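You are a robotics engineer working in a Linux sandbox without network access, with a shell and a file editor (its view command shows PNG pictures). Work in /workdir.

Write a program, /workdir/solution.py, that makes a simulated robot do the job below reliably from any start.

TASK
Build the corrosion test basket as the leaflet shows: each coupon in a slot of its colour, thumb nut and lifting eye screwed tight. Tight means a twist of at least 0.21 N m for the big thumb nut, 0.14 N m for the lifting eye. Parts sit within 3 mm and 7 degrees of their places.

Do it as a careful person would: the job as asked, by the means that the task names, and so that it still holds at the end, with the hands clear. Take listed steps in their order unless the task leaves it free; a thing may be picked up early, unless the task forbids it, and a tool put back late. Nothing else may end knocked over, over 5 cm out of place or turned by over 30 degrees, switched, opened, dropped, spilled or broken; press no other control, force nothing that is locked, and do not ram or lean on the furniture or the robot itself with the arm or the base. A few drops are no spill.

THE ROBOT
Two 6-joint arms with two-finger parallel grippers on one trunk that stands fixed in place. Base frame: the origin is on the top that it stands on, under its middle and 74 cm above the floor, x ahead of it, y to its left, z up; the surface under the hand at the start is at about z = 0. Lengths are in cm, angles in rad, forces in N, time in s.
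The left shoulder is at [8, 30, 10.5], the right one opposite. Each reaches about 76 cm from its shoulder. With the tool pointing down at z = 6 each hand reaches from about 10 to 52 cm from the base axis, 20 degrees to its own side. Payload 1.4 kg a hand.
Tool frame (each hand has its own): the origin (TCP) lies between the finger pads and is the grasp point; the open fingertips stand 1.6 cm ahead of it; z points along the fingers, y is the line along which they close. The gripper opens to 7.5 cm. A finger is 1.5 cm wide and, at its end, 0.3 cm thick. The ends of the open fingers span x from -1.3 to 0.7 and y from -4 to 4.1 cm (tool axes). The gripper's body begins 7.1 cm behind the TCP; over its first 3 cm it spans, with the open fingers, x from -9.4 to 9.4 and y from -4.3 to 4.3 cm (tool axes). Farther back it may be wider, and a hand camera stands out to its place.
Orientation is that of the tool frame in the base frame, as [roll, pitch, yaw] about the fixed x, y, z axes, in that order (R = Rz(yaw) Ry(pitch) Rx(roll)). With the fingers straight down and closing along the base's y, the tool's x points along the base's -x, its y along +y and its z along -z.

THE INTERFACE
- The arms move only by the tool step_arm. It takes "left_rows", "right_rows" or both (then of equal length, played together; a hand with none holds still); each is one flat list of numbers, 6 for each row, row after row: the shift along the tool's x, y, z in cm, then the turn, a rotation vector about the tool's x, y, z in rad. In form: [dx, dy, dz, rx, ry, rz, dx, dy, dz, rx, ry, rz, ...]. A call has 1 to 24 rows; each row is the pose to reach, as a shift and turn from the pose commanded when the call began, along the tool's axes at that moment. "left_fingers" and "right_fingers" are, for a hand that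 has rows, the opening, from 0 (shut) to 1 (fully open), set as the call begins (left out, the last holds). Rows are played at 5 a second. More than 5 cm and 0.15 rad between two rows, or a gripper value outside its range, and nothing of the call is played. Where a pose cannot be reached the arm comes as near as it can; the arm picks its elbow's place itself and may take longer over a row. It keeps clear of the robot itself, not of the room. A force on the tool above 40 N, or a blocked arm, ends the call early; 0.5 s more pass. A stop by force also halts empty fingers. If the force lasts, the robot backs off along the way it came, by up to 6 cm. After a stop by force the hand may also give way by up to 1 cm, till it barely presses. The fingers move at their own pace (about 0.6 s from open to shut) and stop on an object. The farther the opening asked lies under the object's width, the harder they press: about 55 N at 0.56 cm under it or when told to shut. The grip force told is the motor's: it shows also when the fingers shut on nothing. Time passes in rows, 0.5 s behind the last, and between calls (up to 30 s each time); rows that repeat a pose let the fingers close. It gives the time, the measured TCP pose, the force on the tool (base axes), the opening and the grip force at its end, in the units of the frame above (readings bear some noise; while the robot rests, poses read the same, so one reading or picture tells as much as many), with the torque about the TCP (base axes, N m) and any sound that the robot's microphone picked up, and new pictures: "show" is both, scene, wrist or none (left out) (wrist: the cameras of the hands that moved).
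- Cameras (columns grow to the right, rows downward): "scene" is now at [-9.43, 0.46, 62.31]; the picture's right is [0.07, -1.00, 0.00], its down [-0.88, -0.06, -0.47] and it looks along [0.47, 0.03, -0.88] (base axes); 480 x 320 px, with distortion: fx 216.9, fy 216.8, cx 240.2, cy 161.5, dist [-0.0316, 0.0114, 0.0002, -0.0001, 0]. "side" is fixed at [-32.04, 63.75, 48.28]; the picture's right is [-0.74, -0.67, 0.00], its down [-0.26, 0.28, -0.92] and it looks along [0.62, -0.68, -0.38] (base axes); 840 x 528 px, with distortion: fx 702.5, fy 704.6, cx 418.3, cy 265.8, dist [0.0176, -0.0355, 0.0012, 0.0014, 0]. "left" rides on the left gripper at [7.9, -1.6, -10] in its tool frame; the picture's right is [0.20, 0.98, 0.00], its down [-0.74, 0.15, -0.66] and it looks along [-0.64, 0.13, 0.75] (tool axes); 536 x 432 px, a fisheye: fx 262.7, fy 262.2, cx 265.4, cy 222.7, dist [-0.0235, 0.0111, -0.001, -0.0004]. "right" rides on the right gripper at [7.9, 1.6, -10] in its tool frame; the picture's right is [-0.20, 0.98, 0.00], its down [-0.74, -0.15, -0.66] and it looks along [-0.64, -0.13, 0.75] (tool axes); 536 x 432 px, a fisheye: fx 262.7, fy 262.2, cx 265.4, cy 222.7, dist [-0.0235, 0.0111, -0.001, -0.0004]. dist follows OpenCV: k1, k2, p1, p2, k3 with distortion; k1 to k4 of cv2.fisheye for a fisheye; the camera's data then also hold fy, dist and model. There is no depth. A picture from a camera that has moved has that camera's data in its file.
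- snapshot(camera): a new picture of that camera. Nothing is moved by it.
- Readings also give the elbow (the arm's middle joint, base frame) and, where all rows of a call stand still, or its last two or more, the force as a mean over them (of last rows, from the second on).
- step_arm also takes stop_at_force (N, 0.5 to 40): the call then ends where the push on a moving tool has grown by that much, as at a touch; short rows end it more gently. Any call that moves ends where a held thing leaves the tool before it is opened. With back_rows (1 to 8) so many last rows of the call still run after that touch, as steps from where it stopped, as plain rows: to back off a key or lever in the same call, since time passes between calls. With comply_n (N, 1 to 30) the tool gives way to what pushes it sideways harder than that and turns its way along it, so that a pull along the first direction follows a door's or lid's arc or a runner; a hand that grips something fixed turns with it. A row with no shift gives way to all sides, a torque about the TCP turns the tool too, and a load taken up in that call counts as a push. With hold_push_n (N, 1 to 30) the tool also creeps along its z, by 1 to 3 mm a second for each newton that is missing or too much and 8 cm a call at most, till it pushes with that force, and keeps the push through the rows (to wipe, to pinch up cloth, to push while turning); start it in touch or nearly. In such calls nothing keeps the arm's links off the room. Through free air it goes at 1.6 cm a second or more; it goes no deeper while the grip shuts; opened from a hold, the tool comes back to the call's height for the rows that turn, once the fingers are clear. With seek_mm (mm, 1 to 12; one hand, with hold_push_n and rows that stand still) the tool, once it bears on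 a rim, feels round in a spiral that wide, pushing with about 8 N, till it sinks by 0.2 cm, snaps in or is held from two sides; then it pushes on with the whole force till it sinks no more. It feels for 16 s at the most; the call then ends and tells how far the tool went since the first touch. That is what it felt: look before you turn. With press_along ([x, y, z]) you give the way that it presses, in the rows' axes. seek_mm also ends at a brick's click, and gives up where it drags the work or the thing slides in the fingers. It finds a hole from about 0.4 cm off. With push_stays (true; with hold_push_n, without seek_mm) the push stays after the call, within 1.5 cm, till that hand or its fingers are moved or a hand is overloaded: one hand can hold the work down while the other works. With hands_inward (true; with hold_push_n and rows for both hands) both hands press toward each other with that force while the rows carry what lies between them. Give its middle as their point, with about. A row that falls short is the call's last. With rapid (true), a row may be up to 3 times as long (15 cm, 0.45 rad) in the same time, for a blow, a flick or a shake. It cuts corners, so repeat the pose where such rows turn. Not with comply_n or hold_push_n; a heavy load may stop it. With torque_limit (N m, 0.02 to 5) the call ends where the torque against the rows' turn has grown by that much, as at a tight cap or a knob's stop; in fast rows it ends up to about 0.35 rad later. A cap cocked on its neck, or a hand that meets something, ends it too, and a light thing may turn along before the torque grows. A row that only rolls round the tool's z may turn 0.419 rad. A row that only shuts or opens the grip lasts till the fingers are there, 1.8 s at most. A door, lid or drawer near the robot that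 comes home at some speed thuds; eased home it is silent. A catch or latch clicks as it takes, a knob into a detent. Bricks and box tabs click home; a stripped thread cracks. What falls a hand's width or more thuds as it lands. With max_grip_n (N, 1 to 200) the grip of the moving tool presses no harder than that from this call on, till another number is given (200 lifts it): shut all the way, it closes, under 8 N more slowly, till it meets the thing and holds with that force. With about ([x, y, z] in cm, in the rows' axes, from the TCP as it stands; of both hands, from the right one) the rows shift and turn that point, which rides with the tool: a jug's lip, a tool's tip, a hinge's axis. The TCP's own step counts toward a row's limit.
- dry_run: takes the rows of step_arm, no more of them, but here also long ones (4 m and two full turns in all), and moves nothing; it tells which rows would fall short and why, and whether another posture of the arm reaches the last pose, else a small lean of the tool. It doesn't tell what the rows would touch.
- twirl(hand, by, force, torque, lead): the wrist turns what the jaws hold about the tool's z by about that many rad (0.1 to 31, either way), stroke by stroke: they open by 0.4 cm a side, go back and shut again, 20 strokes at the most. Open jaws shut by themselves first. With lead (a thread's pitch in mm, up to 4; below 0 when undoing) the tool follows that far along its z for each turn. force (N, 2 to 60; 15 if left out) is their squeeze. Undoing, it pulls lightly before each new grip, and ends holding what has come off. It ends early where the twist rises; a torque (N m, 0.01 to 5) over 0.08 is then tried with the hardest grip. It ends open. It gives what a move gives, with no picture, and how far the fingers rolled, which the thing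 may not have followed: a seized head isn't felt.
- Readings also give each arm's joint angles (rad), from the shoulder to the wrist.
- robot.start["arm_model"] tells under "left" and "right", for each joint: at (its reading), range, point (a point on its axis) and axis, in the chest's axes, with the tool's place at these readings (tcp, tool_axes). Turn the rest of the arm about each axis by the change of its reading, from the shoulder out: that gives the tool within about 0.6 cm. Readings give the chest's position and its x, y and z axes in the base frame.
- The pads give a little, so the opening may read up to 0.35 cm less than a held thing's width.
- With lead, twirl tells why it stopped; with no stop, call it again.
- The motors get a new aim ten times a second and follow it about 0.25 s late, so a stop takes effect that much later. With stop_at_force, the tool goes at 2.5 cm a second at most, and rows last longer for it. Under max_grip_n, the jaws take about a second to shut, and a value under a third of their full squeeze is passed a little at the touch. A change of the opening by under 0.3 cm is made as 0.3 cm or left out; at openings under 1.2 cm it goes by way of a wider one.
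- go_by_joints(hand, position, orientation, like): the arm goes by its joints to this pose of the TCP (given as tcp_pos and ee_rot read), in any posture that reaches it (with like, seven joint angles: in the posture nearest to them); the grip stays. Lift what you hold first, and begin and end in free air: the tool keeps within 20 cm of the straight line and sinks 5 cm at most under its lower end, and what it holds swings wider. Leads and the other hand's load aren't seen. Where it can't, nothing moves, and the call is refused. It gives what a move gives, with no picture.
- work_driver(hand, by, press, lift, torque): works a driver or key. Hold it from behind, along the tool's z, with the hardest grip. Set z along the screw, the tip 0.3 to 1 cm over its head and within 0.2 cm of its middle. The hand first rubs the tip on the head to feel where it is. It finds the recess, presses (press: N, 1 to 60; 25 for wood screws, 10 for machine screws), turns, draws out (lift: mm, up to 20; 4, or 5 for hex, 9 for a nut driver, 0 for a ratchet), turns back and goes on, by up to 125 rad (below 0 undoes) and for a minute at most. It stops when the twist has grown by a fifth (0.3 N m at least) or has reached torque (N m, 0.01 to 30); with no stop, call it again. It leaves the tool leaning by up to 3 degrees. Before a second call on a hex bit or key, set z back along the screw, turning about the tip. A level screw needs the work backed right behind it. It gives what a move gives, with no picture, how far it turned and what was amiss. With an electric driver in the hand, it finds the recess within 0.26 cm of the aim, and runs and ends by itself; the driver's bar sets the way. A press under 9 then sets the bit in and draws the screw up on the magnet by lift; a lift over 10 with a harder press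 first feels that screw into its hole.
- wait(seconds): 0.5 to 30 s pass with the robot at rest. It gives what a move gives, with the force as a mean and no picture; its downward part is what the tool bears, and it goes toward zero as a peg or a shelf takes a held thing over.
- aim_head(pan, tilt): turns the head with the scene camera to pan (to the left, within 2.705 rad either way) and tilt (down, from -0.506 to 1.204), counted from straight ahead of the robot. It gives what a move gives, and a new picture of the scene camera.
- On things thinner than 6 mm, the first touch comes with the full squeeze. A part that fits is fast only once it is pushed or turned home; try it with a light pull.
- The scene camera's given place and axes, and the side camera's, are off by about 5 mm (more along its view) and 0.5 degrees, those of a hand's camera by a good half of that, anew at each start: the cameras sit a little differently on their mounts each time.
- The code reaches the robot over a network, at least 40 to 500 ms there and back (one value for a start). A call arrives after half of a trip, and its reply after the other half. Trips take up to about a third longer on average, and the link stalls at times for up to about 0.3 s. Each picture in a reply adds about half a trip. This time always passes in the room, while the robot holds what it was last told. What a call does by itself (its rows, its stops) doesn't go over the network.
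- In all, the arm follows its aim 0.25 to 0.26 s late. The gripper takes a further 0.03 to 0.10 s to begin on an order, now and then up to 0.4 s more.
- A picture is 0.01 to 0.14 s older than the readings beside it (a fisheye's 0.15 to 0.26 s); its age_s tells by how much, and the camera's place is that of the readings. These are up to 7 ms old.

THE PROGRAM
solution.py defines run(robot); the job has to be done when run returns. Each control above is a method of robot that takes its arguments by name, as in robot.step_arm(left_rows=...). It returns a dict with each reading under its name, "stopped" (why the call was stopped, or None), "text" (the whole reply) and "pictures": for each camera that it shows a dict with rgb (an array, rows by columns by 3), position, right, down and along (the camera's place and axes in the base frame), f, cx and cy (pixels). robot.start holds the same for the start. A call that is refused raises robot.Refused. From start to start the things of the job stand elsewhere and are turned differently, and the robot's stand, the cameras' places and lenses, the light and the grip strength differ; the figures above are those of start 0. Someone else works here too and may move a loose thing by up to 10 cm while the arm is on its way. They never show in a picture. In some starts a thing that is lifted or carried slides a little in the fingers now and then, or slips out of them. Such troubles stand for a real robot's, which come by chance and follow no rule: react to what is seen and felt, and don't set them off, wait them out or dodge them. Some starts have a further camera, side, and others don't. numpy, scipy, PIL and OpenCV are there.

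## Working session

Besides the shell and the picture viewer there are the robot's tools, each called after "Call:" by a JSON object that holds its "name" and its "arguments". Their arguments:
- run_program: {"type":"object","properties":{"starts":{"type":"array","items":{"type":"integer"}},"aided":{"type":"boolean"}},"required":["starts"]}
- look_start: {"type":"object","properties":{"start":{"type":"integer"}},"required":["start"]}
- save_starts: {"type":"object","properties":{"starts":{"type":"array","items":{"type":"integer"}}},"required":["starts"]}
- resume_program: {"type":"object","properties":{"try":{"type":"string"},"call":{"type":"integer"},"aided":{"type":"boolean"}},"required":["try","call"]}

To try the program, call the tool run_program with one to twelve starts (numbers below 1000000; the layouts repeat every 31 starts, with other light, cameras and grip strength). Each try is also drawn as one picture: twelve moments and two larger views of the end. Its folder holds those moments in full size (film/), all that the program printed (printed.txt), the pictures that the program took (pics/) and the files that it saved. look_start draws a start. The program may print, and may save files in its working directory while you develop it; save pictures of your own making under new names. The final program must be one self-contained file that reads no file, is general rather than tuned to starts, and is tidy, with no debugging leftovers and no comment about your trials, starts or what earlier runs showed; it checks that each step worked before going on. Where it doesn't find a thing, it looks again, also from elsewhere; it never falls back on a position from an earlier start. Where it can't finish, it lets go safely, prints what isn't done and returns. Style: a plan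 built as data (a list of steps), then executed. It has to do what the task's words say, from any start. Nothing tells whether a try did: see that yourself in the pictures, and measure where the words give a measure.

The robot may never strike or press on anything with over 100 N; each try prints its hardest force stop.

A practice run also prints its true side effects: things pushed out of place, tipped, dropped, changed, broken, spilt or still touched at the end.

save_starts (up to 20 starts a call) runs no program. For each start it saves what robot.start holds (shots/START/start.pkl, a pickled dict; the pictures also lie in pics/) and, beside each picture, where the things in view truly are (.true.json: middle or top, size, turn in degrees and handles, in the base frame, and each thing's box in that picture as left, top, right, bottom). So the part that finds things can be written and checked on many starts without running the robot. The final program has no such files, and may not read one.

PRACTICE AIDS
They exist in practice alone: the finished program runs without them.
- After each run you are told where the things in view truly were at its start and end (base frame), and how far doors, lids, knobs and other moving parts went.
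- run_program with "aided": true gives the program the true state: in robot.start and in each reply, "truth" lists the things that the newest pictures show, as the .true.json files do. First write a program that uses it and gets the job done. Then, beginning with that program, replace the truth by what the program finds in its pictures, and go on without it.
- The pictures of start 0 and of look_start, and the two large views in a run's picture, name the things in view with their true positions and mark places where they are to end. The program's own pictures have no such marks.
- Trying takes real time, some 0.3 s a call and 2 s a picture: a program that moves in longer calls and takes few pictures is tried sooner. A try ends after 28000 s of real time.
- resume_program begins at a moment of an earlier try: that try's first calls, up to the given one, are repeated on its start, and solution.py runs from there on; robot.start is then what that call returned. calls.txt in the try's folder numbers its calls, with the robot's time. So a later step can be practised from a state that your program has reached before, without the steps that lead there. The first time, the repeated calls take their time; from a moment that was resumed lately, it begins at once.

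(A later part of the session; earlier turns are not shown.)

View /workdir/scratch/a.png

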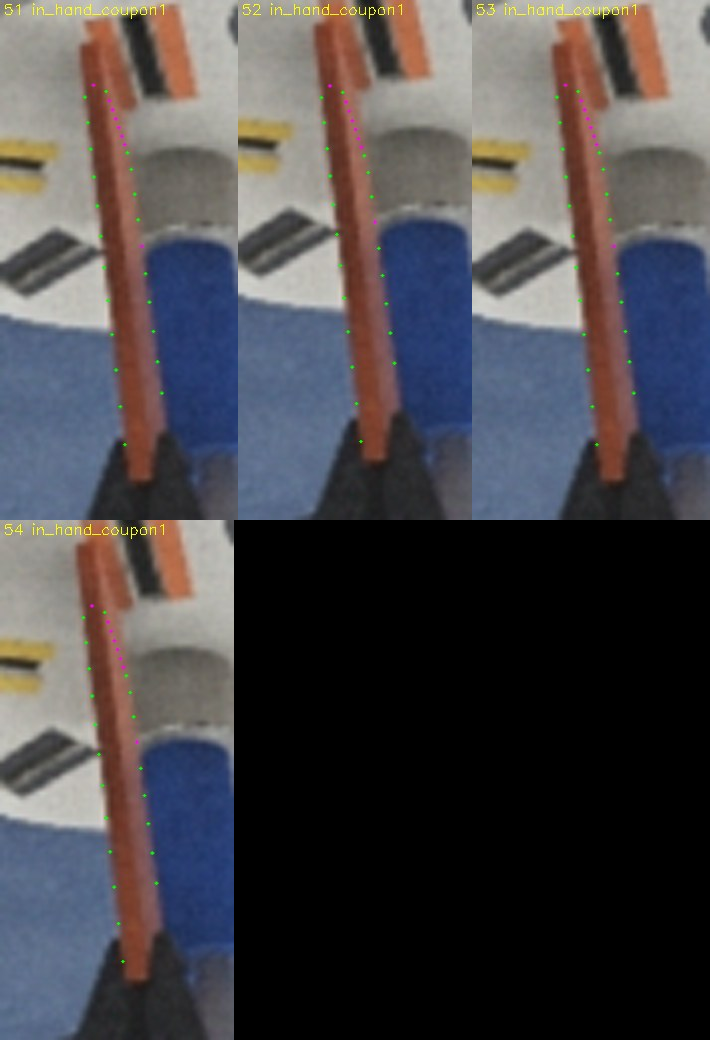

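```bash
cd /workdir; ls; wc -l src/* dev/* tools/*; cat tools/build.sh; cat tools/ed.py
```

```text
dev
pics
runs
scratch
shots
solution.py
src
start0
tools
    79 src/a_geom.py
    73 src/b_kin.py
   162 src/c_vision.py
    65 src/d_fit.py
   217 src/e1_parts.py
   107 src/e2_survey.py
   184 src/f_arm.py
   157 src/g_bench.py
   244 src/h_plan.py
   172 src/i_sight.py
   340 src/j_skills.py
    48 src/k_job.py
    29 dev/ba.py
   119 dev/ba2.py
    63 dev/base.py
    23 dev/c1.py
    35 dev/e1.py
    23 dev/e2.py
    25 dev/e3.py
    31 dev/e4.py
    32 dev/e5.py
    16 dev/e6.py
    32 dev/e7.py
     8 dev/e8.py
    74 dev/harness.py
    13 dev/lib.py
    17 dev/off.py
    29 dev/p1.py
    17 dev/p2.py
    14 dev/p3.py
    26 dev/r1.py
    10 dev/r2.py
    13 dev/r3.py
     5 dev/res.py
    28 dev/s1.py
    27 dev/s2.py
     9 dev/t1.py
    11 dev/t2.py
    14 dev/t3.py
    28 dev/t4.py
    59 dev/trace.py
     9 dev/v1.py
    17 dev/viz.py
    35 dev/x.py
     4 tools/L.sh
     3 tools/S.sh
     5 tools/build.sh
    33 tools/cam.py
    12 tools/ed.py
    16 tools/fits.py
     9 tools/inhand.py
    20 tools/kin.py
    11 tools/mont.py
     8 tools/rect.py
    19 tools/tab.py
  2879 total
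#!/bin/bash
# build.sh [dev files...]
cd /workdir; cat src/*.py > solution.py
if [ $# -gt 0 ]; then cat dev/harness.py "$@" >> solution.py; fi
python3 -c "import ast;ast.parse(open('/workdir/solution.py').read())"
def ed(name, *pairs):
    import glob
    p = glob.glob(f'/workdir/src/{name}*.py')[0] if '/' not in name else name; s = open(p).read()
    for a, b in zip(pairs[::2], pairs[1::2]):
        assert s.count(a) == 1, (name, s.count(a), a)
        s = s.replace(a, b)
    open(p, 'w').write(s)
def cut(name, a, b, new):
    import glob
    p = glob.glob(f'/workdir/src/{name}*.py')[0] if '/' not in name else name; s = open(p).read()
    i = s.index(a); j = s.index(b, i + 1) if b else len(s)
    open(p, 'w').write(s[:i] + new + s[j:])
```

```bash
cd /workdir; cat src/a_geom.py src/b_kin.py src/c_vision.py src/d_fit.py
```

```text
import cv2
import numpy as np
from scipy.spatial import ConvexHull
from scipy.spatial.transform import Rotation

# ---------------------------------------------------------------- geometry
# Lengths are in cm, angles in rad; a pose is a 4 x 4 matrix.

PI = np.pi
DEG = PI / 180
UP = np.array([0.0, 0.0, 1.0])


def pose(xyz=(0, 0, 0), rotvec=(0, 0, 0)):
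    T = np.eye(4)
    T[:3, :3] = cv2.Rodrigues(np.array(rotvec, float))[0]
    T[:3, 3] = xyz
    return T


def at(x, y, z=0.0, yaw=0.0):
    return pose((x, y, z), (0, 0, yaw))


def inv(T):
    out = np.eye(4)
    out[:3, :3] = T[:3, :3].T
    out[:3, 3] = -T[:3, :3].T @ T[:3, 3]
    return out


def apply(T, points):
    return np.asarray(points, float) @ T[:3, :3].T + T[:3, 3]


def twist(T):
    """Shift and rotation vector of a pose; the inverse of pose()."""
    return np.r_[T[:3, 3], Rotation.from_matrix(T[:3, :3]).as_rotvec()]


def moved(T, shift):
    return pose(shift) @ T


def between(A, B, share):
    step = twist(inv(A) @ B) * share
    return A @ pose(step[:3], step[3:])


def yaw_of(T):
    return np.arctan2(T[1, 0], T[0, 0])


def tilt_of(T):
    return np.arccos(np.clip(T[2, 2], -1, 1))


def wrap(angle, period=2 * PI):
    return (angle + period / 2) % period - period / 2


def polar(radius, angle, z=0.0):
    return np.array([radius * np.cos(angle), radius * np.sin(angle), z])


def norm(v):
    return float(np.linalg.norm(v))


def turned(T, centre, angle):
    """The pose T turned about the upright line through centre."""
    return at(*centre[:2], 0, angle) @ at(*-centre[:2]) @ T


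def tool(xyz, yaw, lean=0.0):
    """Tool pose with its camera looking toward yaw and its fingers leaning that way from straight down."""
    return at(*xyz, yaw) @ pose(rotvec=(0, PI - lean, 0))


# ---------------------------------------------------------------- the arms' build
# Joint angles here: turn, shoulder, elbow, wrist pitch, wrist swing, roll.

SHOULDERS = {"left": np.array([6.0, 30.0, 10.5]), "right": np.array([6.0, -30.0, 10.5])}
UPPER_ARM, FOREARM, FOREARM_BEND, WRIST = 26.4, np.hypot(24.5, 6.0), np.arctan2(6.0, 24.5), 7.4
WRIST_TO_TCP = np.array([4.4, 0.0, 16.63])
POINT_DOWN = np.diag([-1.0, 1.0, -1.0])
JOINT_LOW = np.array([-2.4, -1.0, 0.5, -1.536, -1.45, -2.059])
JOINT_HIGH = np.array([2.4, 2.0, 3.0, 1.536, 1.45, 2.059])


def forward(side, q):
    """Tool pose of joint angles q, or a stack of poses of a stack of angles."""
    turn, shoulder, elbow, wrist, swing, roll = np.asarray(q, float).T
    pitch = shoulder + elbow + wrist - PI
    fore = shoulder + elbow - FOREARM_BEND
    out = 2 + UPPER_ARM * np.sin(shoulder) + FOREARM * np.sin(fore) - WRIST * np.sin(pitch)
    up = UPPER_ARM * np.cos(shoulder) + FOREARM * np.cos(fore) - WRIST * np.cos(pitch)
    R = Rotation.from_euler("ZYX", np.stack([turn, pitch, swing], -1)).as_matrix()
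    R = R @ Rotation.from_rotvec(roll[..., None] * UP).as_matrix() @ POINT_DOWN
    T = np.zeros(R.shape[:-2] + (4, 4))
    T[..., :3, :3], T[..., 3, 3] = R, 1
    T[..., :3, 3] = SHOULDERS[side] + np.stack([out * np.cos(turn), out * np.sin(turn), up], -1) + R @ WRIST_TO_TCP
    return T


def inverse(side, T):
    """Joint angles of a tool pose or a stack of them, limits aside. Beyond its length the arm is stretched out."""
    x, y, z = np.moveaxis(T[..., :3, 3] - T[..., :3, :3] @ WRIST_TO_TCP - SHOULDERS[side], -1, 0)
    turn = np.arctan2(y, x)
    M, c, s = T[..., :3, :3] @ POINT_DOWN, np.cos(turn)[..., None], np.sin(turn)[..., None]
    ahead, aside = c * M[..., 0, :] + s * M[..., 1, :], c * M[..., 1, :] - s * M[..., 0, :]
    pitch, roll = np.arctan2(ahead[..., 2], M[..., 2, 2]), np.arctan2(aside[..., 0], aside[..., 1])
    swing = np.arcsin(np.clip(-aside[..., 2], -1, 1))
    out, up = np.hypot(x, y) - 2 + WRIST * np.sin(pitch), z + WRIST * np.cos(pitch)
    span = np.hypot(out, up)
    corner = lambda a, b, opposite: np.arccos(np.clip((a * a + b * b - opposite ** 2) / (2 * a * b), -1, 1))
    shoulder = np.arctan2(out, up) - corner(UPPER_ARM, span, FOREARM)
    elbow = PI + FOREARM_BEND - corner(UPPER_ARM, FOREARM, span)
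    return np.stack([turn, shoulder, elbow, PI + pitch - shoulder - elbow, swing, roll], -1)


def gravity_torques(q):
    """Rough weight moments (N m) about the shoulder, the elbow and the wrist."""
    upper = UPPER_ARM * np.sin(q[..., 1])
    fore = FOREARM * np.sin(q[..., 1] + q[..., 2] - FOREARM_BEND)
    hand = 10 * np.sin(q[..., 1] + q[..., 2] + q[..., 3])
    return 0.098 * np.stack([3.2 * upper + 1.95 * fore + hand, 1.95 * fore + hand, hand], -1)


# One finger, with y counted from its pad: the outline that its camera sees, its convex pieces, and balls that fill it.
FINGER_OUTLINE = np.array([[0.647, 2.097, -4.467], [0.648, 0.753, -1.238], [0.654, 0.271, 1.449],
                           [0.616, 0.02, 1.51], [-0.588, -0.033, 1.341], [-4.179, 0.164, -2.624]])
FINGER_KNEE = [(0.68, 0.05, -1.3), (0.68, 0.78, -1.3), (-3.1, 0.05, -1.3), (-3.1, 0.6, -1.3)]
FINGER_PIECES = [FINGER_KNEE + [(0.68, 0, 1.55), (-0.5, 0, 1.55), (0.68, 0.28, 1.55), (-0.5, 0.28, 1.55)],
                 FINGER_KNEE + [(0.9, 0.3, -7.2), (0.8, 2.9, -6), (0.9, 2.8, -7.2), (-9, 0.3, -6), (-9, 1.5, -6)]]
FINGER_BALLS = np.array(
    [(0.5, 0.14, 1.42, 0.18), (-0.3, 0.14, 1.42, 0.18), (0.4, 0.22, 0.7, 0.26), (-0.9, 0.22, 0.7, 0.24)]
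    + [(x, 0.28, -0.1, 0.3) for x in (0.4, -0.6, -1.6)] + [(x, 0.38, -1.2, 0.4) for x in (0.3, -0.6, -1.6, -2.6)]
    + [(x, 0.6, -2.3, 0.6) for x in (0.1, -1.1, -2.3, -3.4)] + [(x, 0.9, -3.7, 0.85) for x in (-0.1, -1.7, -3.3, -4.8)]
    + [(x, 1.35, -5.6, 1.3) for x in (-0.5, -2.5, -4.5)] + [(x, 0.9, -5.5, 0.9) for x in (-6.4, -8, -9.6)])
# The rail, the motors, the camera's stalk and the camera of the right hand.
BODY_BALLS = np.array(
    [(x, y, -8.3, 1.25) for x in (-0.4, -2.6, -5.4, -8.2) for y in (-3.8, -1.9, 0, 1.9, 3.8)]
    + [(-4.4, 0, z, 3.3) for z in (-11.5, -14.5, -17.5)] + [(-4.4, 0, -22, 4.5)]
    + [(x, 0.6 + 0.12 * x, -12.4 + 0.12 * x, 0.7) for x in (-0.5, 1, 2.5, 4, 5.5)] + [(8.6, 1.75, -10.9, 1.9)])


def hand_balls(side, gap):
    finger = FINGER_BALLS + [0, gap / 2, 0, 0]
    return np.r_[finger, finger * [1, -1, 1, 1], BODY_BALLS * [1, 1 if side == "right" else -1, 1, 1]]


# ---------------------------------------------------------------- pictures

GREY, RED, BLUE = (1 / 3, 1 / 3, 1 / 3), (1, 0, 0), (0, 0, 1)


class View:
    """A picture with its lens and the camera's pose in the base frame."""

    def __init__(self, picture):
        self.rgb = np.asarray(picture["rgb"], np.float32)
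        self.focal = np.array([picture["f"], picture.get("fy", picture["f"])])
        self.centre = np.array([picture["cx"], picture["cy"]])
        self.fisheye = picture.get("model") == "fisheye"
        self.k = np.array(picture.get("dist", [0] * 5), float)
        self.pose = np.eye(4)
        axes = np.stack([picture[name] for name in ("right", "down", "along")], 1)
        self.pose[:3, :3] = Rotation.from_matrix(axes).as_matrix()
        self.pose[:3, 3] = picture["position"]

    def pixels(self, points):
        """Pixels of points given in the camera's axes."""
        xy, z, k = points[..., :2], points[..., 2], self.k
        r = np.maximum(np.linalg.norm(xy, axis=-1), 1e-9)
        if self.fisheye:
            a = np.arctan2(r, z)
            a2 = a * a
            bent = a * (1 + a2 * (k[0] + a2 * (k[1] + a2 * (k[2] + a2 * k[3]))))
        else:
            a = np.minimum(r / np.maximum(z, 1e-3), 3)
            bent = a * (1 + a * a * (k[0] + a * a * k[1]))
        return xy * (bent / r)[..., None] * self.focal + self.centre

    def project(self, points):
        return self.pixels(apply(inv(self.pose), points))

    def inside(self, uv, border=3):
        rows, cols = self.rgb.shape[:2]
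        ok = (uv[..., 0] > border) & (uv[..., 0] < cols - 1 - border)
        ok &= (uv[..., 1] > border) & (uv[..., 1] < rows - 1 - border)
        if self.fisheye:
            ok &= np.linalg.norm(uv - self.centre, axis=-1) < 1.02 * self.focal[0] - border
        return ok

    def sample(self, uv):
        uv = uv.astype(np.float32)
        flat = uv if uv.ndim == 3 else uv[None]
        got = cv2.remap(self.rgb, flat[..., 0], flat[..., 1], cv2.INTER_CUBIC, borderMode=cv2.BORDER_REPLICATE)
        return got if uv.ndim == 3 else got[0]


# An edge is a row: its point, its direction (the shape lies to the left, as the camera sees it),
# the colour mix in which the shape is the brighter side, and 1 where either side may be brighter.

def edge_rows(points, directions, mix):
    either = mix is None
    return np.c_[points, directions, np.tile([*(GREY if either else mix), either], (len(points), 1))]


def dark(mix):
    return tuple(-m for m in mix)


def ring(centre, radius, mix=None, count=24, span=(0, 2 * PI)):
    a = span[0] + (np.arange(count) + 0.5) / count * (span[1] - span[0])
    c, s, o = np.cos(a), np.sin(a), np.zeros(count)
    return edge_rows(np.asarray(centre) + radius * np.c_[c, s, o], np.c_[-s, c, o], mix)


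def line(a, b, mix=None, count=6, trim=0.12):
    a, b = np.asarray(a, float), np.asarray(b, float)
    length = norm(b - a)
    along = np.linspace(trim, length - trim, count) if count > 1 else np.array([length / 2])
    way = (b - a) / length
    return edge_rows(a + along[:, None] * way, np.tile(way, (count, 1)), mix)


def flanks(eye, centre, radius, low, high, mix=None, count=8):
    """The two outlines of an upright cylinder seen from eye."""
    to_eye = eye[:2] - centre[:2]
    if norm(to_eye) < 1.3 * radius:
        return np.zeros((0, 10))
    facing, half = np.arctan2(to_eye[1], to_eye[0]), np.arccos(radius / norm(to_eye))
    right, left = (np.r_[centre[:2], 0] + polar(radius, facing + s * half) for s in (1, -1))
    return np.r_[line(right + low * UP, right + high * UP, mix, count),
                 line(left + high * UP, left + low * UP, mix, count)]


def near_arc(eye, centre, radius, mix=None, count=16, share=0.9, far=False):
    """The part of a level circle that faces the eye (or faces away)."""
    to_eye = eye[:2] - np.asarray(centre)[:2]
    if norm(to_eye) < 1.15 * radius:
        return ring(centre, radius, mix, count) if far else np.zeros((0, 10))
    facing, half = np.arctan2(to_eye[1], to_eye[0]), np.arccos(radius / norm(to_eye))
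    if far:
        facing, half = facing + PI, PI - half
    return ring(centre, radius, mix, count, (facing - share * half, facing + share * half))


def placed(T, edges):
    out = edges.copy()
    out[:, :3] = apply(T, edges[:, :3])
    out[:, 3:6] = edges[:, 3:6] @ T[:3, :3].T
    return out


# A solid is convex: rows (normal, offset) of the planes that bound it.

def prism(radius, low, high, x=0.0, y=0.0, sides=16):
    normals = np.array([polar(1, 2 * PI * i / sides) for i in range(sides)])
    return np.r_[np.c_[normals, normals @ [x, y, 0] + radius], [[0, 0, 1, high], [0, 0, -1, -low]]]


def block(low, high):
    return np.r_[np.c_[np.eye(3), high], np.c_[-np.eye(3), -np.asarray(low, float)]]


def solid_at(T, solid):
    normals = solid[:, :3] @ T[:3, :3].T
    return np.c_[normals, solid[:, 3] + normals @ T[:3, 3]]


def hidden(eye, points, solids, margin):
    """Which points lie behind one of the solids, each grown by margin."""
    rays, out = points - eye, np.zeros(len(points), bool)
    for solid in solids:
        slope = rays @ solid[:, :3].T
        slope[np.abs(slope) < 1e-9] = 1e-9
        hit = (solid[:, 3] + margin - solid[:, :3] @ eye) / slope
        enter = np.where(slope < 0, hit, 0).max(1)
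        leave = np.where(slope > 0, hit, 1).min(1)
        out |= np.maximum(enter, 0) < np.minimum(leave, 1)
    return out


GLOW = 0.13  # pixels by which the bright side of an edge spreads
SLOPE_KERNEL = np.array([[-0.03, -0.14, -0.33, -0.30, 0, 0.30, 0.33, 0.14, 0.03]], np.float32)


def find_edges(view, edges, reach):
    """Looks across each edge (in camera axes) for a step in the picture.

    Returns the edge's pixel, its outward normal, the step's offset along that normal, and the step's height."""
    uv = view.pixels(edges[:, :3])
    along = view.pixels(edges[:, :3] + 0.01 * edges[:, 3:6]) - uv
    along /= np.maximum(np.linalg.norm(along, axis=1, keepdims=True), 1e-9)
    normal = np.c_[-along[:, 1], along[:, 0]]
    offsets = np.arange(-np.ceil(reach) - 2.5, np.ceil(reach) + 2.6, 0.5)
    across = uv[:, None] + offsets[:, None] * normal[:, None]
    colours = sum(view.sample(across + side * along[:, None]) for side in (-0.8, 0, 0.8)) / 3
    slopes = -cv2.filter2D(colours, -1, SLOPE_KERNEL, borderType=cv2.BORDER_REPLICATE)
    height = np.where(edges[:, 9:] > 0, np.sqrt((slopes ** 2).mean(2)), np.einsum("nkc,nc->nk", slopes, edges[:, 6:9]))
    left, middle, right = height[:, :-2], height[:, 1:-1], height[:, 2:]
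    offsets = offsets[1:-1]
    merit = np.where((middle >= left) & (middle > right) & (np.abs(offsets) <= reach), np.maximum(middle, 0), 0)
    merit = np.sqrt(merit) * np.exp(-0.5 * (offsets / reach) ** 2)
    rows, best = np.arange(len(uv)), merit.argmax(1)
    a, b, c = left[rows, best], middle[rows, best], right[rows, best]
    offset = offsets[best] + 0.25 * np.clip((c - a) / np.maximum(2 * b - a - c, 1e-6), -1, 1)
    offset -= GLOW * np.sign(slopes[rows, best + 1].sum(1))
    return uv, normal, offset, np.where((merit[rows, best] > 0) & view.inside(uv), b, 0)


def visible_edges(view, model, T, screens):
    """The model's edges at pose T that no screen (a solid in the base frame) hides, in the model's own axes."""
    edges = model(apply(inv(T), view.pose[:3, 3]))
    points = apply(T, edges[:, :3])
    return edges[view.inside(view.project(points)) & ~hidden(view.pose[:3, 3], points, screens, 0.12)]


def search(view, model, guesses, span, step, screens=(), plane=np.eye(3)[:2]):
    """Slides the model from each guess over a grid in the plane of two axes. Returns the pose where most edges match."""
    smooth = cv2.GaussianBlur(view.rgb, (0, 0), 1.3)
    slope_u, slope_v = (cv2.Sobel(smooth, -1, *order, scale=1 / 8) for order in ((1, 0), (0, 1)))
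    grid = np.arange(-round(span / step), round(span / step) + 1) * step
    shifts = np.array([(x, y) for x in grid for y in grid if np.hypot(x, y) <= span + step / 2]) @ plane
    to_camera, best = inv(view.pose), (guesses[0], 0.0)
    for guess in guesses:
        edges = placed(to_camera @ guess, visible_edges(view, model, guess, screens))
        if len(edges) < 8:
            continue
        points = edges[:, :3] + (shifts @ to_camera[:3, :3].T)[:, None]
        uv = view.pixels(points)
        along = view.pixels(edges[:, :3] + 0.01 * edges[:, 3:6]) - view.pixels(edges[:, :3])
        along /= np.maximum(np.linalg.norm(along, axis=1, keepdims=True), 1e-9)
        u, v = uv[..., 0].astype(np.float32), uv[..., 1].astype(np.float32)
        du, dv = cv2.remap(slope_u, u, v, cv2.INTER_LINEAR), cv2.remap(slope_v, u, v, cv2.INTER_LINEAR)
        inward = du * along[:, 1:] - dv * along[:, :1]
        askew = np.sqrt(((du * along[:, :1] + dv * along[:, 1:]) ** 2).mean(2))
        height = np.where(edges[:, 9] > 0, np.sqrt((inward ** 2).mean(2)), (inward * edges[:, 6:9]).sum(2))
        score = (height / (np.abs(height) + 2 * askew + 3) * view.inside(uv)).sum(1)
        if score.max() > best[1]:
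            best = moved(guess, shifts[score.argmax()]), score.max()
    return best[0]


class Fit:
    """A model's pose after fitting, how well the picture fixes it, and the share of its edges that were found."""

    def __init__(self, T, information, share, count):
        self.pose, self.information, self.share, self.count = T, information, share, count


def fit(view, model, guess, spread, screens=(), reaches=(4, 3, 2, 1.5, 1.5), least_step=5.0, prior=None):
    """Moves the model onto the picture's edges; spread is how far it may lie off the prior, in its own axes."""
    T, to_camera = guess, inv(view.pose)
    prior = guess if prior is None else prior
    stiffness = np.diag(1 / np.square(spread))
    for reach in reaches:
        edges = visible_edges(view, model, T, screens)
        if len(edges) < 6:
            return Fit(T, np.zeros((6, 6)), 0.0, 0)
        uv, normal, offset, height = find_edges(view, placed(to_camera @ T, edges), reach)
        nudged = [apply(to_camera @ T @ pose(d[:3], d[3:]), edges[:, :3]) for d in np.eye(6) * 1e-4]
        J = np.stack([((view.pixels(p) - uv) * normal).sum(1) for p in nudged], 1) / 1e-4
        trust = np.where(height > least_step, height / (height + 3 * least_step), 0) / 0.35 ** 2
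        pull = stiffness @ twist(inv(T) @ prior)
        d, scale = np.zeros(6), reach / 2
        for _ in range(5):
            weight = trust / (1 + ((offset - J @ d) / scale) ** 2) ** 2
            information = J.T @ (weight[:, None] * J)
            d = np.linalg.solve(information + stiffness, J.T @ (weight * offset) + pull)
            scale = max(0.85 * scale, reach / 3)
        T = T @ pose(d[:3], d[3:])
    found = (trust > 0) & (np.abs(offset - J @ d) < 0.6)
    return Fit(T, information, float(found.mean()), int(found.sum()))
```

```bash
cd /workdir; cat src/e1_parts.py src/e2_survey.py
```

```text
# ---------------------------------------------------------------- the parts
# Each part has its origin in the middle of its underside, z up.

REDDER, BLUER, PALER = (0.7, -0.7, 0), (-0.7, 0, 0.7), (1.2, 0, -0.9)
AXIS = np.zeros(3)
ROD_TOP = 14.8
SLOT_RADIUS, HOLE_RADIUS, PIN = 3.6, 4.6, polar(4.2, -PI / 2)
HOLE_ANGLES = (90 * DEG, 210 * DEG, 330 * DEG)
EYE_RING = 3.03


def finger_edges(gap):
    edges = []
    for side in (1, -1):
        corners = (FINGER_OUTLINE + [0, gap / 2, 0]) * [1, side, 1]
        for i, (count, trim) in enumerate(((8, 0.4), (7, 0.3), (1, 0), (3, 0.25), (10, 0.4))):
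            edges.append(line(corners[i], corners[i + 1], None, count, trim))
    return np.concatenate(edges)


def hand_solids(gap):
    hulls = [ConvexHull((np.array(piece) + [0, gap / 2, 0]) * [1, side, 1]).equations * [1, 1, 1, -1]
             for piece in FINGER_PIECES for side in (1, -1)]
    return hulls + [block((-10, -6, -20), (1.2, 6, -6.6))]


def unhidden(eye, edges, *solids):
    edges = np.concatenate(edges)
    return edges[~hidden(eye, edges[:, :3], solids, 0.0)]


def rod_edges(eye, low=1.8):
    """The foot's rod from the height low up."""
    return np.r_[flanks(eye, AXIS, 0.4, low, ROD_TOP - 0.2, None, int(1.5 * (ROD_TOP - low)) + 2),
                 near_arc(eye, (0, 0, ROD_TOP), 0.36, None, 4, 0.55, far=True)]


def foot_edges(eye):
    pin = [flanks(eye, PIN, 0.28, 1.5, 3.0, REDDER, 4), near_arc(eye, PIN + 1.5 * UP, 0.28, REDDER, 3, 0.6),
           near_arc(eye, PIN + 3.0 * UP, 0.26, REDDER, 4, 0.6, far=True)]
    plate = unhidden(eye, [ring((0, 0, 1.5), 5.985, RED, 60)] + pin, prism(0.55, 1.6, ROD_TOP))
    return np.r_[plate, rod_edges(eye)]


def carrier_marks():
    z, inner, outer, half = 1.82, 2.446, 4.76, 0.73
    mark = np.concatenate(
        [line((inner, -half, z), (outer, -half, z), dark(BLUE)), line((outer, half, z), (inner, half, z), dark(BLUE))]
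        + [line((x, a, z), (x, b, z), dark(BLUE), 1) for x, a, b in
           ((outer, -half, -0.3), (outer, 0.3, half), (inner, half, 0.3), (inner, -0.3, -half))])
    return np.concatenate([placed(at(0, 0, 0, i * PI / 3), mark) for i in range(6)]
                          + [ring(polar(HOLE_RADIUS, a, z), 0.894, dark(GREY), 16) for a in HOLE_ANGLES]
                          + [ring(PIN + z * UP, 0.755, REDDER, 20), ring((0, 0, 1.8), 5.6, RED, 48)])


CARRIER_MARKS = carrier_marks()


def carrier_edges(eye):
    return np.r_[unhidden(eye, [CARRIER_MARKS], prism(1.3, 1.8, 3.65)), ring((0, 0, 3.6), 0.45, dark(GREY), 12)]


def keeper_edges(eye):
    plate = [ring((0, 0, 0.8), 5.6, RED, 48)] + [ring(polar(HOLE_RADIUS, a, 0.8), 0.4, dark(GREY), 12) for a in HOLE_ANGLES]
    return np.r_[unhidden(eye, plate, prism(1.3, 0.8, 2.45)), ring((0, 0, 2.4), 0.45, dark(GREY), 12),
                 near_arc(eye, (0, 0, 2.4), 1.19, GREY, 6)]


def tube_edges(eye, radius, height, mix, bore):
    return np.r_[flanks(eye, AXIS, radius, 0, height, mix, max(1, int(2.5 * height))),
                 near_arc(eye, 0.04 * UP, radius, mix, 10), near_arc(eye, height * UP, radius, mix, 14, far=True),
                 near_arc(eye, height * UP, radius, GREY, 10), ring(height * UP, bore, dark(GREY), 10)]


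def sleeve_edges(eye):
    return tube_edges(eye, 0.89, 3.98, BLUER, 0.47)


def nut_edges(eye):
    return tube_edges(eye, 1.57, 1.29, dark(BLUE), 0.425)


def washer_edges(eye):
    return np.r_[ring(0.5 * UP, 1.24, GREY, 24), ring(0.5 * UP, 0.5, dark(GREY), 12)]


def guard_edges(eye):
    return np.r_[flanks(eye, AXIS, 0.5, 0.15, 7.0, None, 14), near_arc(eye, 0.05 * UP, 0.45, None, 5, 0.6),
                 near_arc(eye, 7.05 * UP, 0.5, GREY, 5), near_arc(eye, 8.05 * UP, 0.15, None, 1, 0.1, far=True)]


def coupon_edges(eye):
    """The edges of the coupon's outline."""
    half, centre = np.array([0.99, 0.145, 3.5]), 3.5 * UP
    facing = lambda axis, sign: sign * (eye - centre)[axis] > half[axis]
    edges = []
    for along, a, b in ((0, 1, 2), (1, 2, 0), (2, 0, 1)):
        for sa in (1, -1):
            for sb in (1, -1):
                if facing(a, sa) != facing(b, sb):
                    middle, run = centre.copy(), np.eye(3)[along] * half[along]
                    middle[[a, b]] += sa * half[a], sb * half[b]
                    edges.append(line(middle - run, middle + run, None, (8, 1, 14)[along], 0.2))
    return np.concatenate(edges)


def eye_edges(eye):
    """The collar's outline, and the ring's: a hoop of round bar in the xz plane."""
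    a = np.arange(28) * 2 * PI / 28
    radial, along = np.c_[np.cos(a), 0 * a, np.sin(a)], np.c_[-np.sin(a), 0 * a, np.cos(a)]
    core = EYE_RING * UP + 1.22 * radial
    outward = np.cross(along, eye - core)
    outward /= np.linalg.norm(outward, axis=1, keepdims=True)
    hoop = np.r_[edge_rows(core + 0.33 * outward, along, PALER), edge_rows(core - 0.33 * outward, -along, PALER)]
    face = block((-1.5, -0.35, 1.6), (1.5, 0.35, 2.4))
    collar = [flanks(eye, AXIS, 1.0, 0, 1.6, PALER, 6), near_arc(eye, AXIS, 1.0, PALER, 10, far=eye[2] < 0)]
    if eye[2] < 0:
        collar[1][:, 3:6] *= -1
    return np.r_[unhidden(eye, [hoop], prism(1.15, -0.1, 1.9)), unhidden(eye, collar, face)]


def rack_edges(eye):
    corners = [(-12.8, -5.5, 1.8), (12.8, -5.5, 1.8), (12.8, 5.5, 1.8), (-12.8, 5.5, 1.8)]
    return np.concatenate([line(corners[i], corners[(i + 1) % 4], RED, count, 0.4)
                           for i, count in enumerate((40, 20, 40, 20))])


def cylinder(radius, low, high, x=0.0, y=0.0):
    """A block of a part's shape: middle x and y, half length, half width, corner radius, bottom and top."""
    return x, y, 0, 0, radius, low, high


def slab(half_length, half_width, low, high):
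    return 0, 0, half_length, half_width, 0, low, high


KINDS = {
    "foot": (foot_edges, [cylinder(6, 0, 1.5), cylinder(0.3, 1.5, 3, *PIN[:2]), cylinder(0.4, 1.5, ROD_TOP)]),
    "carrier": (carrier_edges, [cylinder(5.6, 0, 1.8), cylinder(1.2, 1.8, 3.6)]),
    "sleeve": (sleeve_edges, [cylinder(0.9, 0, 4)]),
    "coupon": (coupon_edges, [slab(1, 0.15, 0, 7)]),
    "guard": (guard_edges, [cylinder(0.5, 0, 7.1), cylinder(0.3, 7.1, 8.1)]),
    "keeper": (keeper_edges, [cylinder(5.6, 0, 0.8), cylinder(1.2, 0.8, 2.4)]),
    "washer": (washer_edges, [cylinder(1.25, 0, 0.5)]),
    "nut": (nut_edges, [cylinder(1.6, 0, 1.3)]),
    "eye": (eye_edges, [cylinder(1.05, 0, 1.8), slab(1.55, 0.35, 1.8, 4.6)]),
    "rack": (rack_edges, [slab(12.8, 5.5, 0, 1.8)]),
}
EYE_LYING = pose((0, 2.25, 1.41), (103 * DEG, 0, 0))


def distances(points, blocks):
    """Distance from each point to each block; a block's row is followed by its yaw."""
    x, y, half_x, half_y, radius, low, high, yaw = blocks.T
    dx, dy, z = points[..., 0, None] - x, points[..., 1, None] - y, points[..., 2, None]
    u, v = np.abs(dx * np.cos(yaw) + dy * np.sin(yaw)) - half_x, np.abs(dy * np.cos(yaw) - dx * np.sin(yaw)) - half_y
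    level = np.hypot(np.maximum(u, 0), np.maximum(v, 0)) + np.minimum(np.maximum(u, v), 0) - radius
    upright = np.maximum(low - z, z - high)
    return np.hypot(np.maximum(level, 0), np.maximum(upright, 0)) + np.minimum(np.maximum(level, upright), 0)


class Thing:
    """A part or the rack. Its pose is kept relative to what bears it: another thing, a hand, or the bench (None).

    posture is the way it rests on the bench: its pose above the place that it takes there.
    origin and target, each a relative pose and a bearer, tell where a hand took it and is to put it; handle tells how."""

    def __init__(self, name, kind, local, bearer=None):
        self.name, self.kind, self.local, self.bearer = name, kind, local, bearer
        self.edges, self.shape = KINDS[kind]
        self.sighted, self.posture = False, np.eye(4)
        self.origin = self.target = self.handle = None

    @property
    def held(self):
        return self.bearer is not None and not isinstance(self.bearer, Thing)

    @property
    def pose(self):
        return self.local if self.bearer is None else self.bearer.pose @ self.local

    @property
    def middle(self):
        return apply(self.pose, (self.shape[-1][-1] if self.kind != "foot" else 2) / 2 * UP)

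    @property
    def lying(self):
        return tilt_of(self.pose) > 0.3

    @property
    def root(self):
        return self.bearer.root if isinstance(self.bearer, Thing) else self

    def solids(self, T):
        return [solid_at(T, prism(r, low, high, x, y) if r else block((-hx, -hy, low), (hx, hy, high)))
                for x, y, hx, hy, r, low, high in self.shape]

    def blocks(self):
        T = self.pose
        if self.lying:
            balls = self.balls()
            return [(*cylinder(r, z - r, z + r, x, y), 0) for (x, y, z), r in zip(apply(T, balls[:, :3]), 1.2 * balls[:, 3])]
        return [(*apply(T, (x, y, 0))[:2], hx, hy, r, low + T[2, 3], high + T[2, 3], yaw_of(T))
                for x, y, hx, hy, r, low, high in self.shape]

    def balls(self):
        """Balls along the rims of its blocks, in its own axes."""
        balls = []
        for x, y, hx, hy, r, low, high in self.shape:
            size = min(max(hy, r), (high - low) / 2, 0.9)
            count = 1 if r <= size else int(4 * r) + 2
            plan = [polar(r - size, 2 * PI * i / count) for i in range(count)] if r else [(hx - size, 0, 0), (size - hx, 0, 0)]
            for z in np.linspace(low + size, high - size, int((high - low - 2 * size) / 1.2 + 1.8)):
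                balls += [(x + px, y + py, z, size) for px, py, _ in plan]
        return np.array(balls)


# ---------------------------------------------------------------- finding things by their colours
# A colour is told by its brightness, redness and greenness, as logarithms and relative to the bench top.

PALETTE = {"bench": (0, 0, 0), "shade": (-0.4, 0, 0), "white": (0.55, 0.42, 0.22), "grey": (0.15, 0.31, 0.13),
           "dark": (-0.6, 0.33, 0.15), "blue": (-0.42, -0.5, -0.29), "purple": (-0.32, 0.35, -0.21),
           "warm": (0.1, 0.9, 0.45)}
# The height at which a thing shows its colours, its radius there, and the least share of each group of colours.
LOOKS = {
    "rack": (1.8, 5.4, [(0.6, "purple")]),
    "carrier": (1.8, 5.4, [(0.5, "white"), (0.08, "warm"), (0.9, "white", "warm", "grey", "dark")]),
    "foot": (1.5, 5.7, [(0.92, "white")]),
    "keeper": (0.8, 5.4, [(0.9, "grey")]),
    "sleeve": (2.0, 1.0, [(0.8, "blue")]),
    "nut": (0.8, 1.5, [(0.9, "dark")]),
    "eye": (1.0, 1.9, [(0.55, "white", "grey"), (0.08, "white")]),
}
CELL, MAP_CORNER = 0.4, np.array([-10.0, -60.0])
MAP = np.stack(np.meshgrid(*[MAP_CORNER[i] + CELL * np.arange(n) for i, n in enumerate((200, 320))], indexing="ij"), -1)


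def disc(radius):
    reach = np.arange(-int(radius / CELL), int(radius / CELL) + 1) * CELL
    return (np.hypot(*np.meshgrid(reach, reach)) <= radius).astype(np.uint8)


def cells_of(points):
    index = np.rint((np.asarray(points)[..., :2] - MAP_CORNER) / CELL).astype(int)
    return tuple(np.clip(index[..., i], 0, MAP.shape[i] - 1) for i in range(2))


class Survey:
    """A view with each pixel put to a colour of the palette, or marked as part of a known thing."""

    NAMES = list(PALETTE) + ["known"]

    def __init__(self, view):
        self.view = view
        logs = np.log(cv2.GaussianBlur(view.rgb, (0, 0), 0.5) + 4)
        rows, cols, inside = self.pixels_of(0.0)
        top = logs[rows, cols][inside]
        blueness = top[:, 2] - top[:, 0]
        bench = np.median(top[blueness > np.percentile(blueness, 97) - 0.15], 0)
        red, green, blue = np.moveaxis(logs - bench, -1, 0)
        tones = np.stack([green, red - blue, green - blue], -1)
        misfit = (((tones[:, :, None] - list(PALETTE.values())) * [0.55, 1, 1.3]) ** 2).sum(-1)
        self.colours = misfit.argmin(-1).astype(np.uint8)

    def pixels_of(self, height):
        uv = self.view.project(np.dstack([MAP, np.full(MAP.shape[:2], height)]))
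        rows, cols = (np.clip(np.rint(uv[..., 1 - i]).astype(int), 0, self.view.rgb.shape[i] - 1) for i in range(2))
        return rows, cols, self.view.inside(uv)

    def explain(self, blocks, margin=0.7):
        """Marks the pixels that these blocks cover."""
        for x, y, half_x, half_y, radius, low, high, yaw in blocks:
            rim = np.array([polar(1, (i + 0.5) * PI / 8) for i in range(16)])
            rim = rim * (radius + margin) + np.sign(rim) * [half_x, half_y, 0]
            uv = self.view.project(apply(at(x, y, 0, yaw), np.r_[rim + low * UP, rim + (high + margin) * UP]))
            cv2.fillConvexPoly(self.colours, cv2.convexHull(np.rint(uv).astype(np.int32)), self.NAMES.index("known"))

    def mask(self, height, *names):
        """The map's cells that show one of these colours."""
        rows, cols, inside = self.pixels_of(height)
        return np.isin(self.colours[rows, cols], [self.NAMES.index(name) for name in names]) & inside

    def share(self, height, radius, *names):
        kernel = disc(radius).astype(np.float32)
        return cv2.filter2D(self.mask(height, *names).astype(np.float32), -1, kernel / kernel.sum())

    def likeness(self, kind):
        """How much each cell looks like a thing of this kind with bare bench around it."""
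        height, radius, groups = LOOKS[kind]
        within = np.prod([np.minimum(self.share(height, radius, *names) / least, 1) for least, *names in groups], 0)
        middle = self.share(height, radius + 0.5, *{name for _, *names in groups for name in names})
        if kind == "rack":
            return within * middle
        inner, outer = disc(radius + 1.0).sum(), disc(radius + 2.6).sum()
        bare = [self.share(height, radius + more, "bench", "shade", "blue", "known") for more in (1.0, 2.6)]
        around = (bare[1] * outer - bare[0] * inner) / (outer - inner)
        return within * (0.7 + 0.3 * middle) * np.clip((around - 0.4) / 0.5, 0.2, 1)

    def candidates(self, kind, count=4):
        """Places where a thing of this kind may stand, the likeliest first, with their likeness."""
        likeness, found = self.likeness(kind) * (np.abs(MAP[..., 0] - 30) < 32) * (np.abs(MAP[..., 1]) < 50), []
        while len(found) < count and likeness.max() > 0.1:
            cell = np.unravel_index(likeness.argmax(), likeness.shape)
            found.append((self.rack_at(MAP[cell]) if kind == "rack" else at(*MAP[cell]), likeness[cell]))
            likeness[np.linalg.norm(MAP - MAP[cell], axis=2) < 2 * LOOKS[kind][1] + 1] = 0
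        return found

    def rack_at(self, xy):
        purple = cv2.morphologyEx(self.mask(1.8, "purple").astype(np.uint8), cv2.MORPH_OPEN, disc(0.5))
        patches = cv2.connectedComponents(cv2.morphologyEx(purple, cv2.MORPH_CLOSE, disc(2.0)))[1]
        points = MAP[(patches == patches[cells_of(xy)]) & (purple > 0)]
        middle, (length, width), degrees = cv2.minAreaRect(np.r_[points, [xy]].astype(np.float32))
        return at(*middle, 0, wrap(degrees * DEG + (PI / 2 if width > length else 0), PI))

    def is_bare(self, xy):
        return self.share(0.8, 1.2, "bench", "shade")[cells_of(xy)] > 0.95

    def clutter(self):
        """Each cell's distance from whatever stands on the bench, ahead of the robot, and is not known."""
        taken = self.mask(0.0, *self.NAMES[2:-1]) & (MAP[..., 0] > 16)
        taken = cv2.morphologyEx(taken.astype(np.uint8), cv2.MORPH_OPEN, disc(0.9))
        return CELL * cv2.distanceTransform(1 - taken, cv2.DIST_L2, 5)
```

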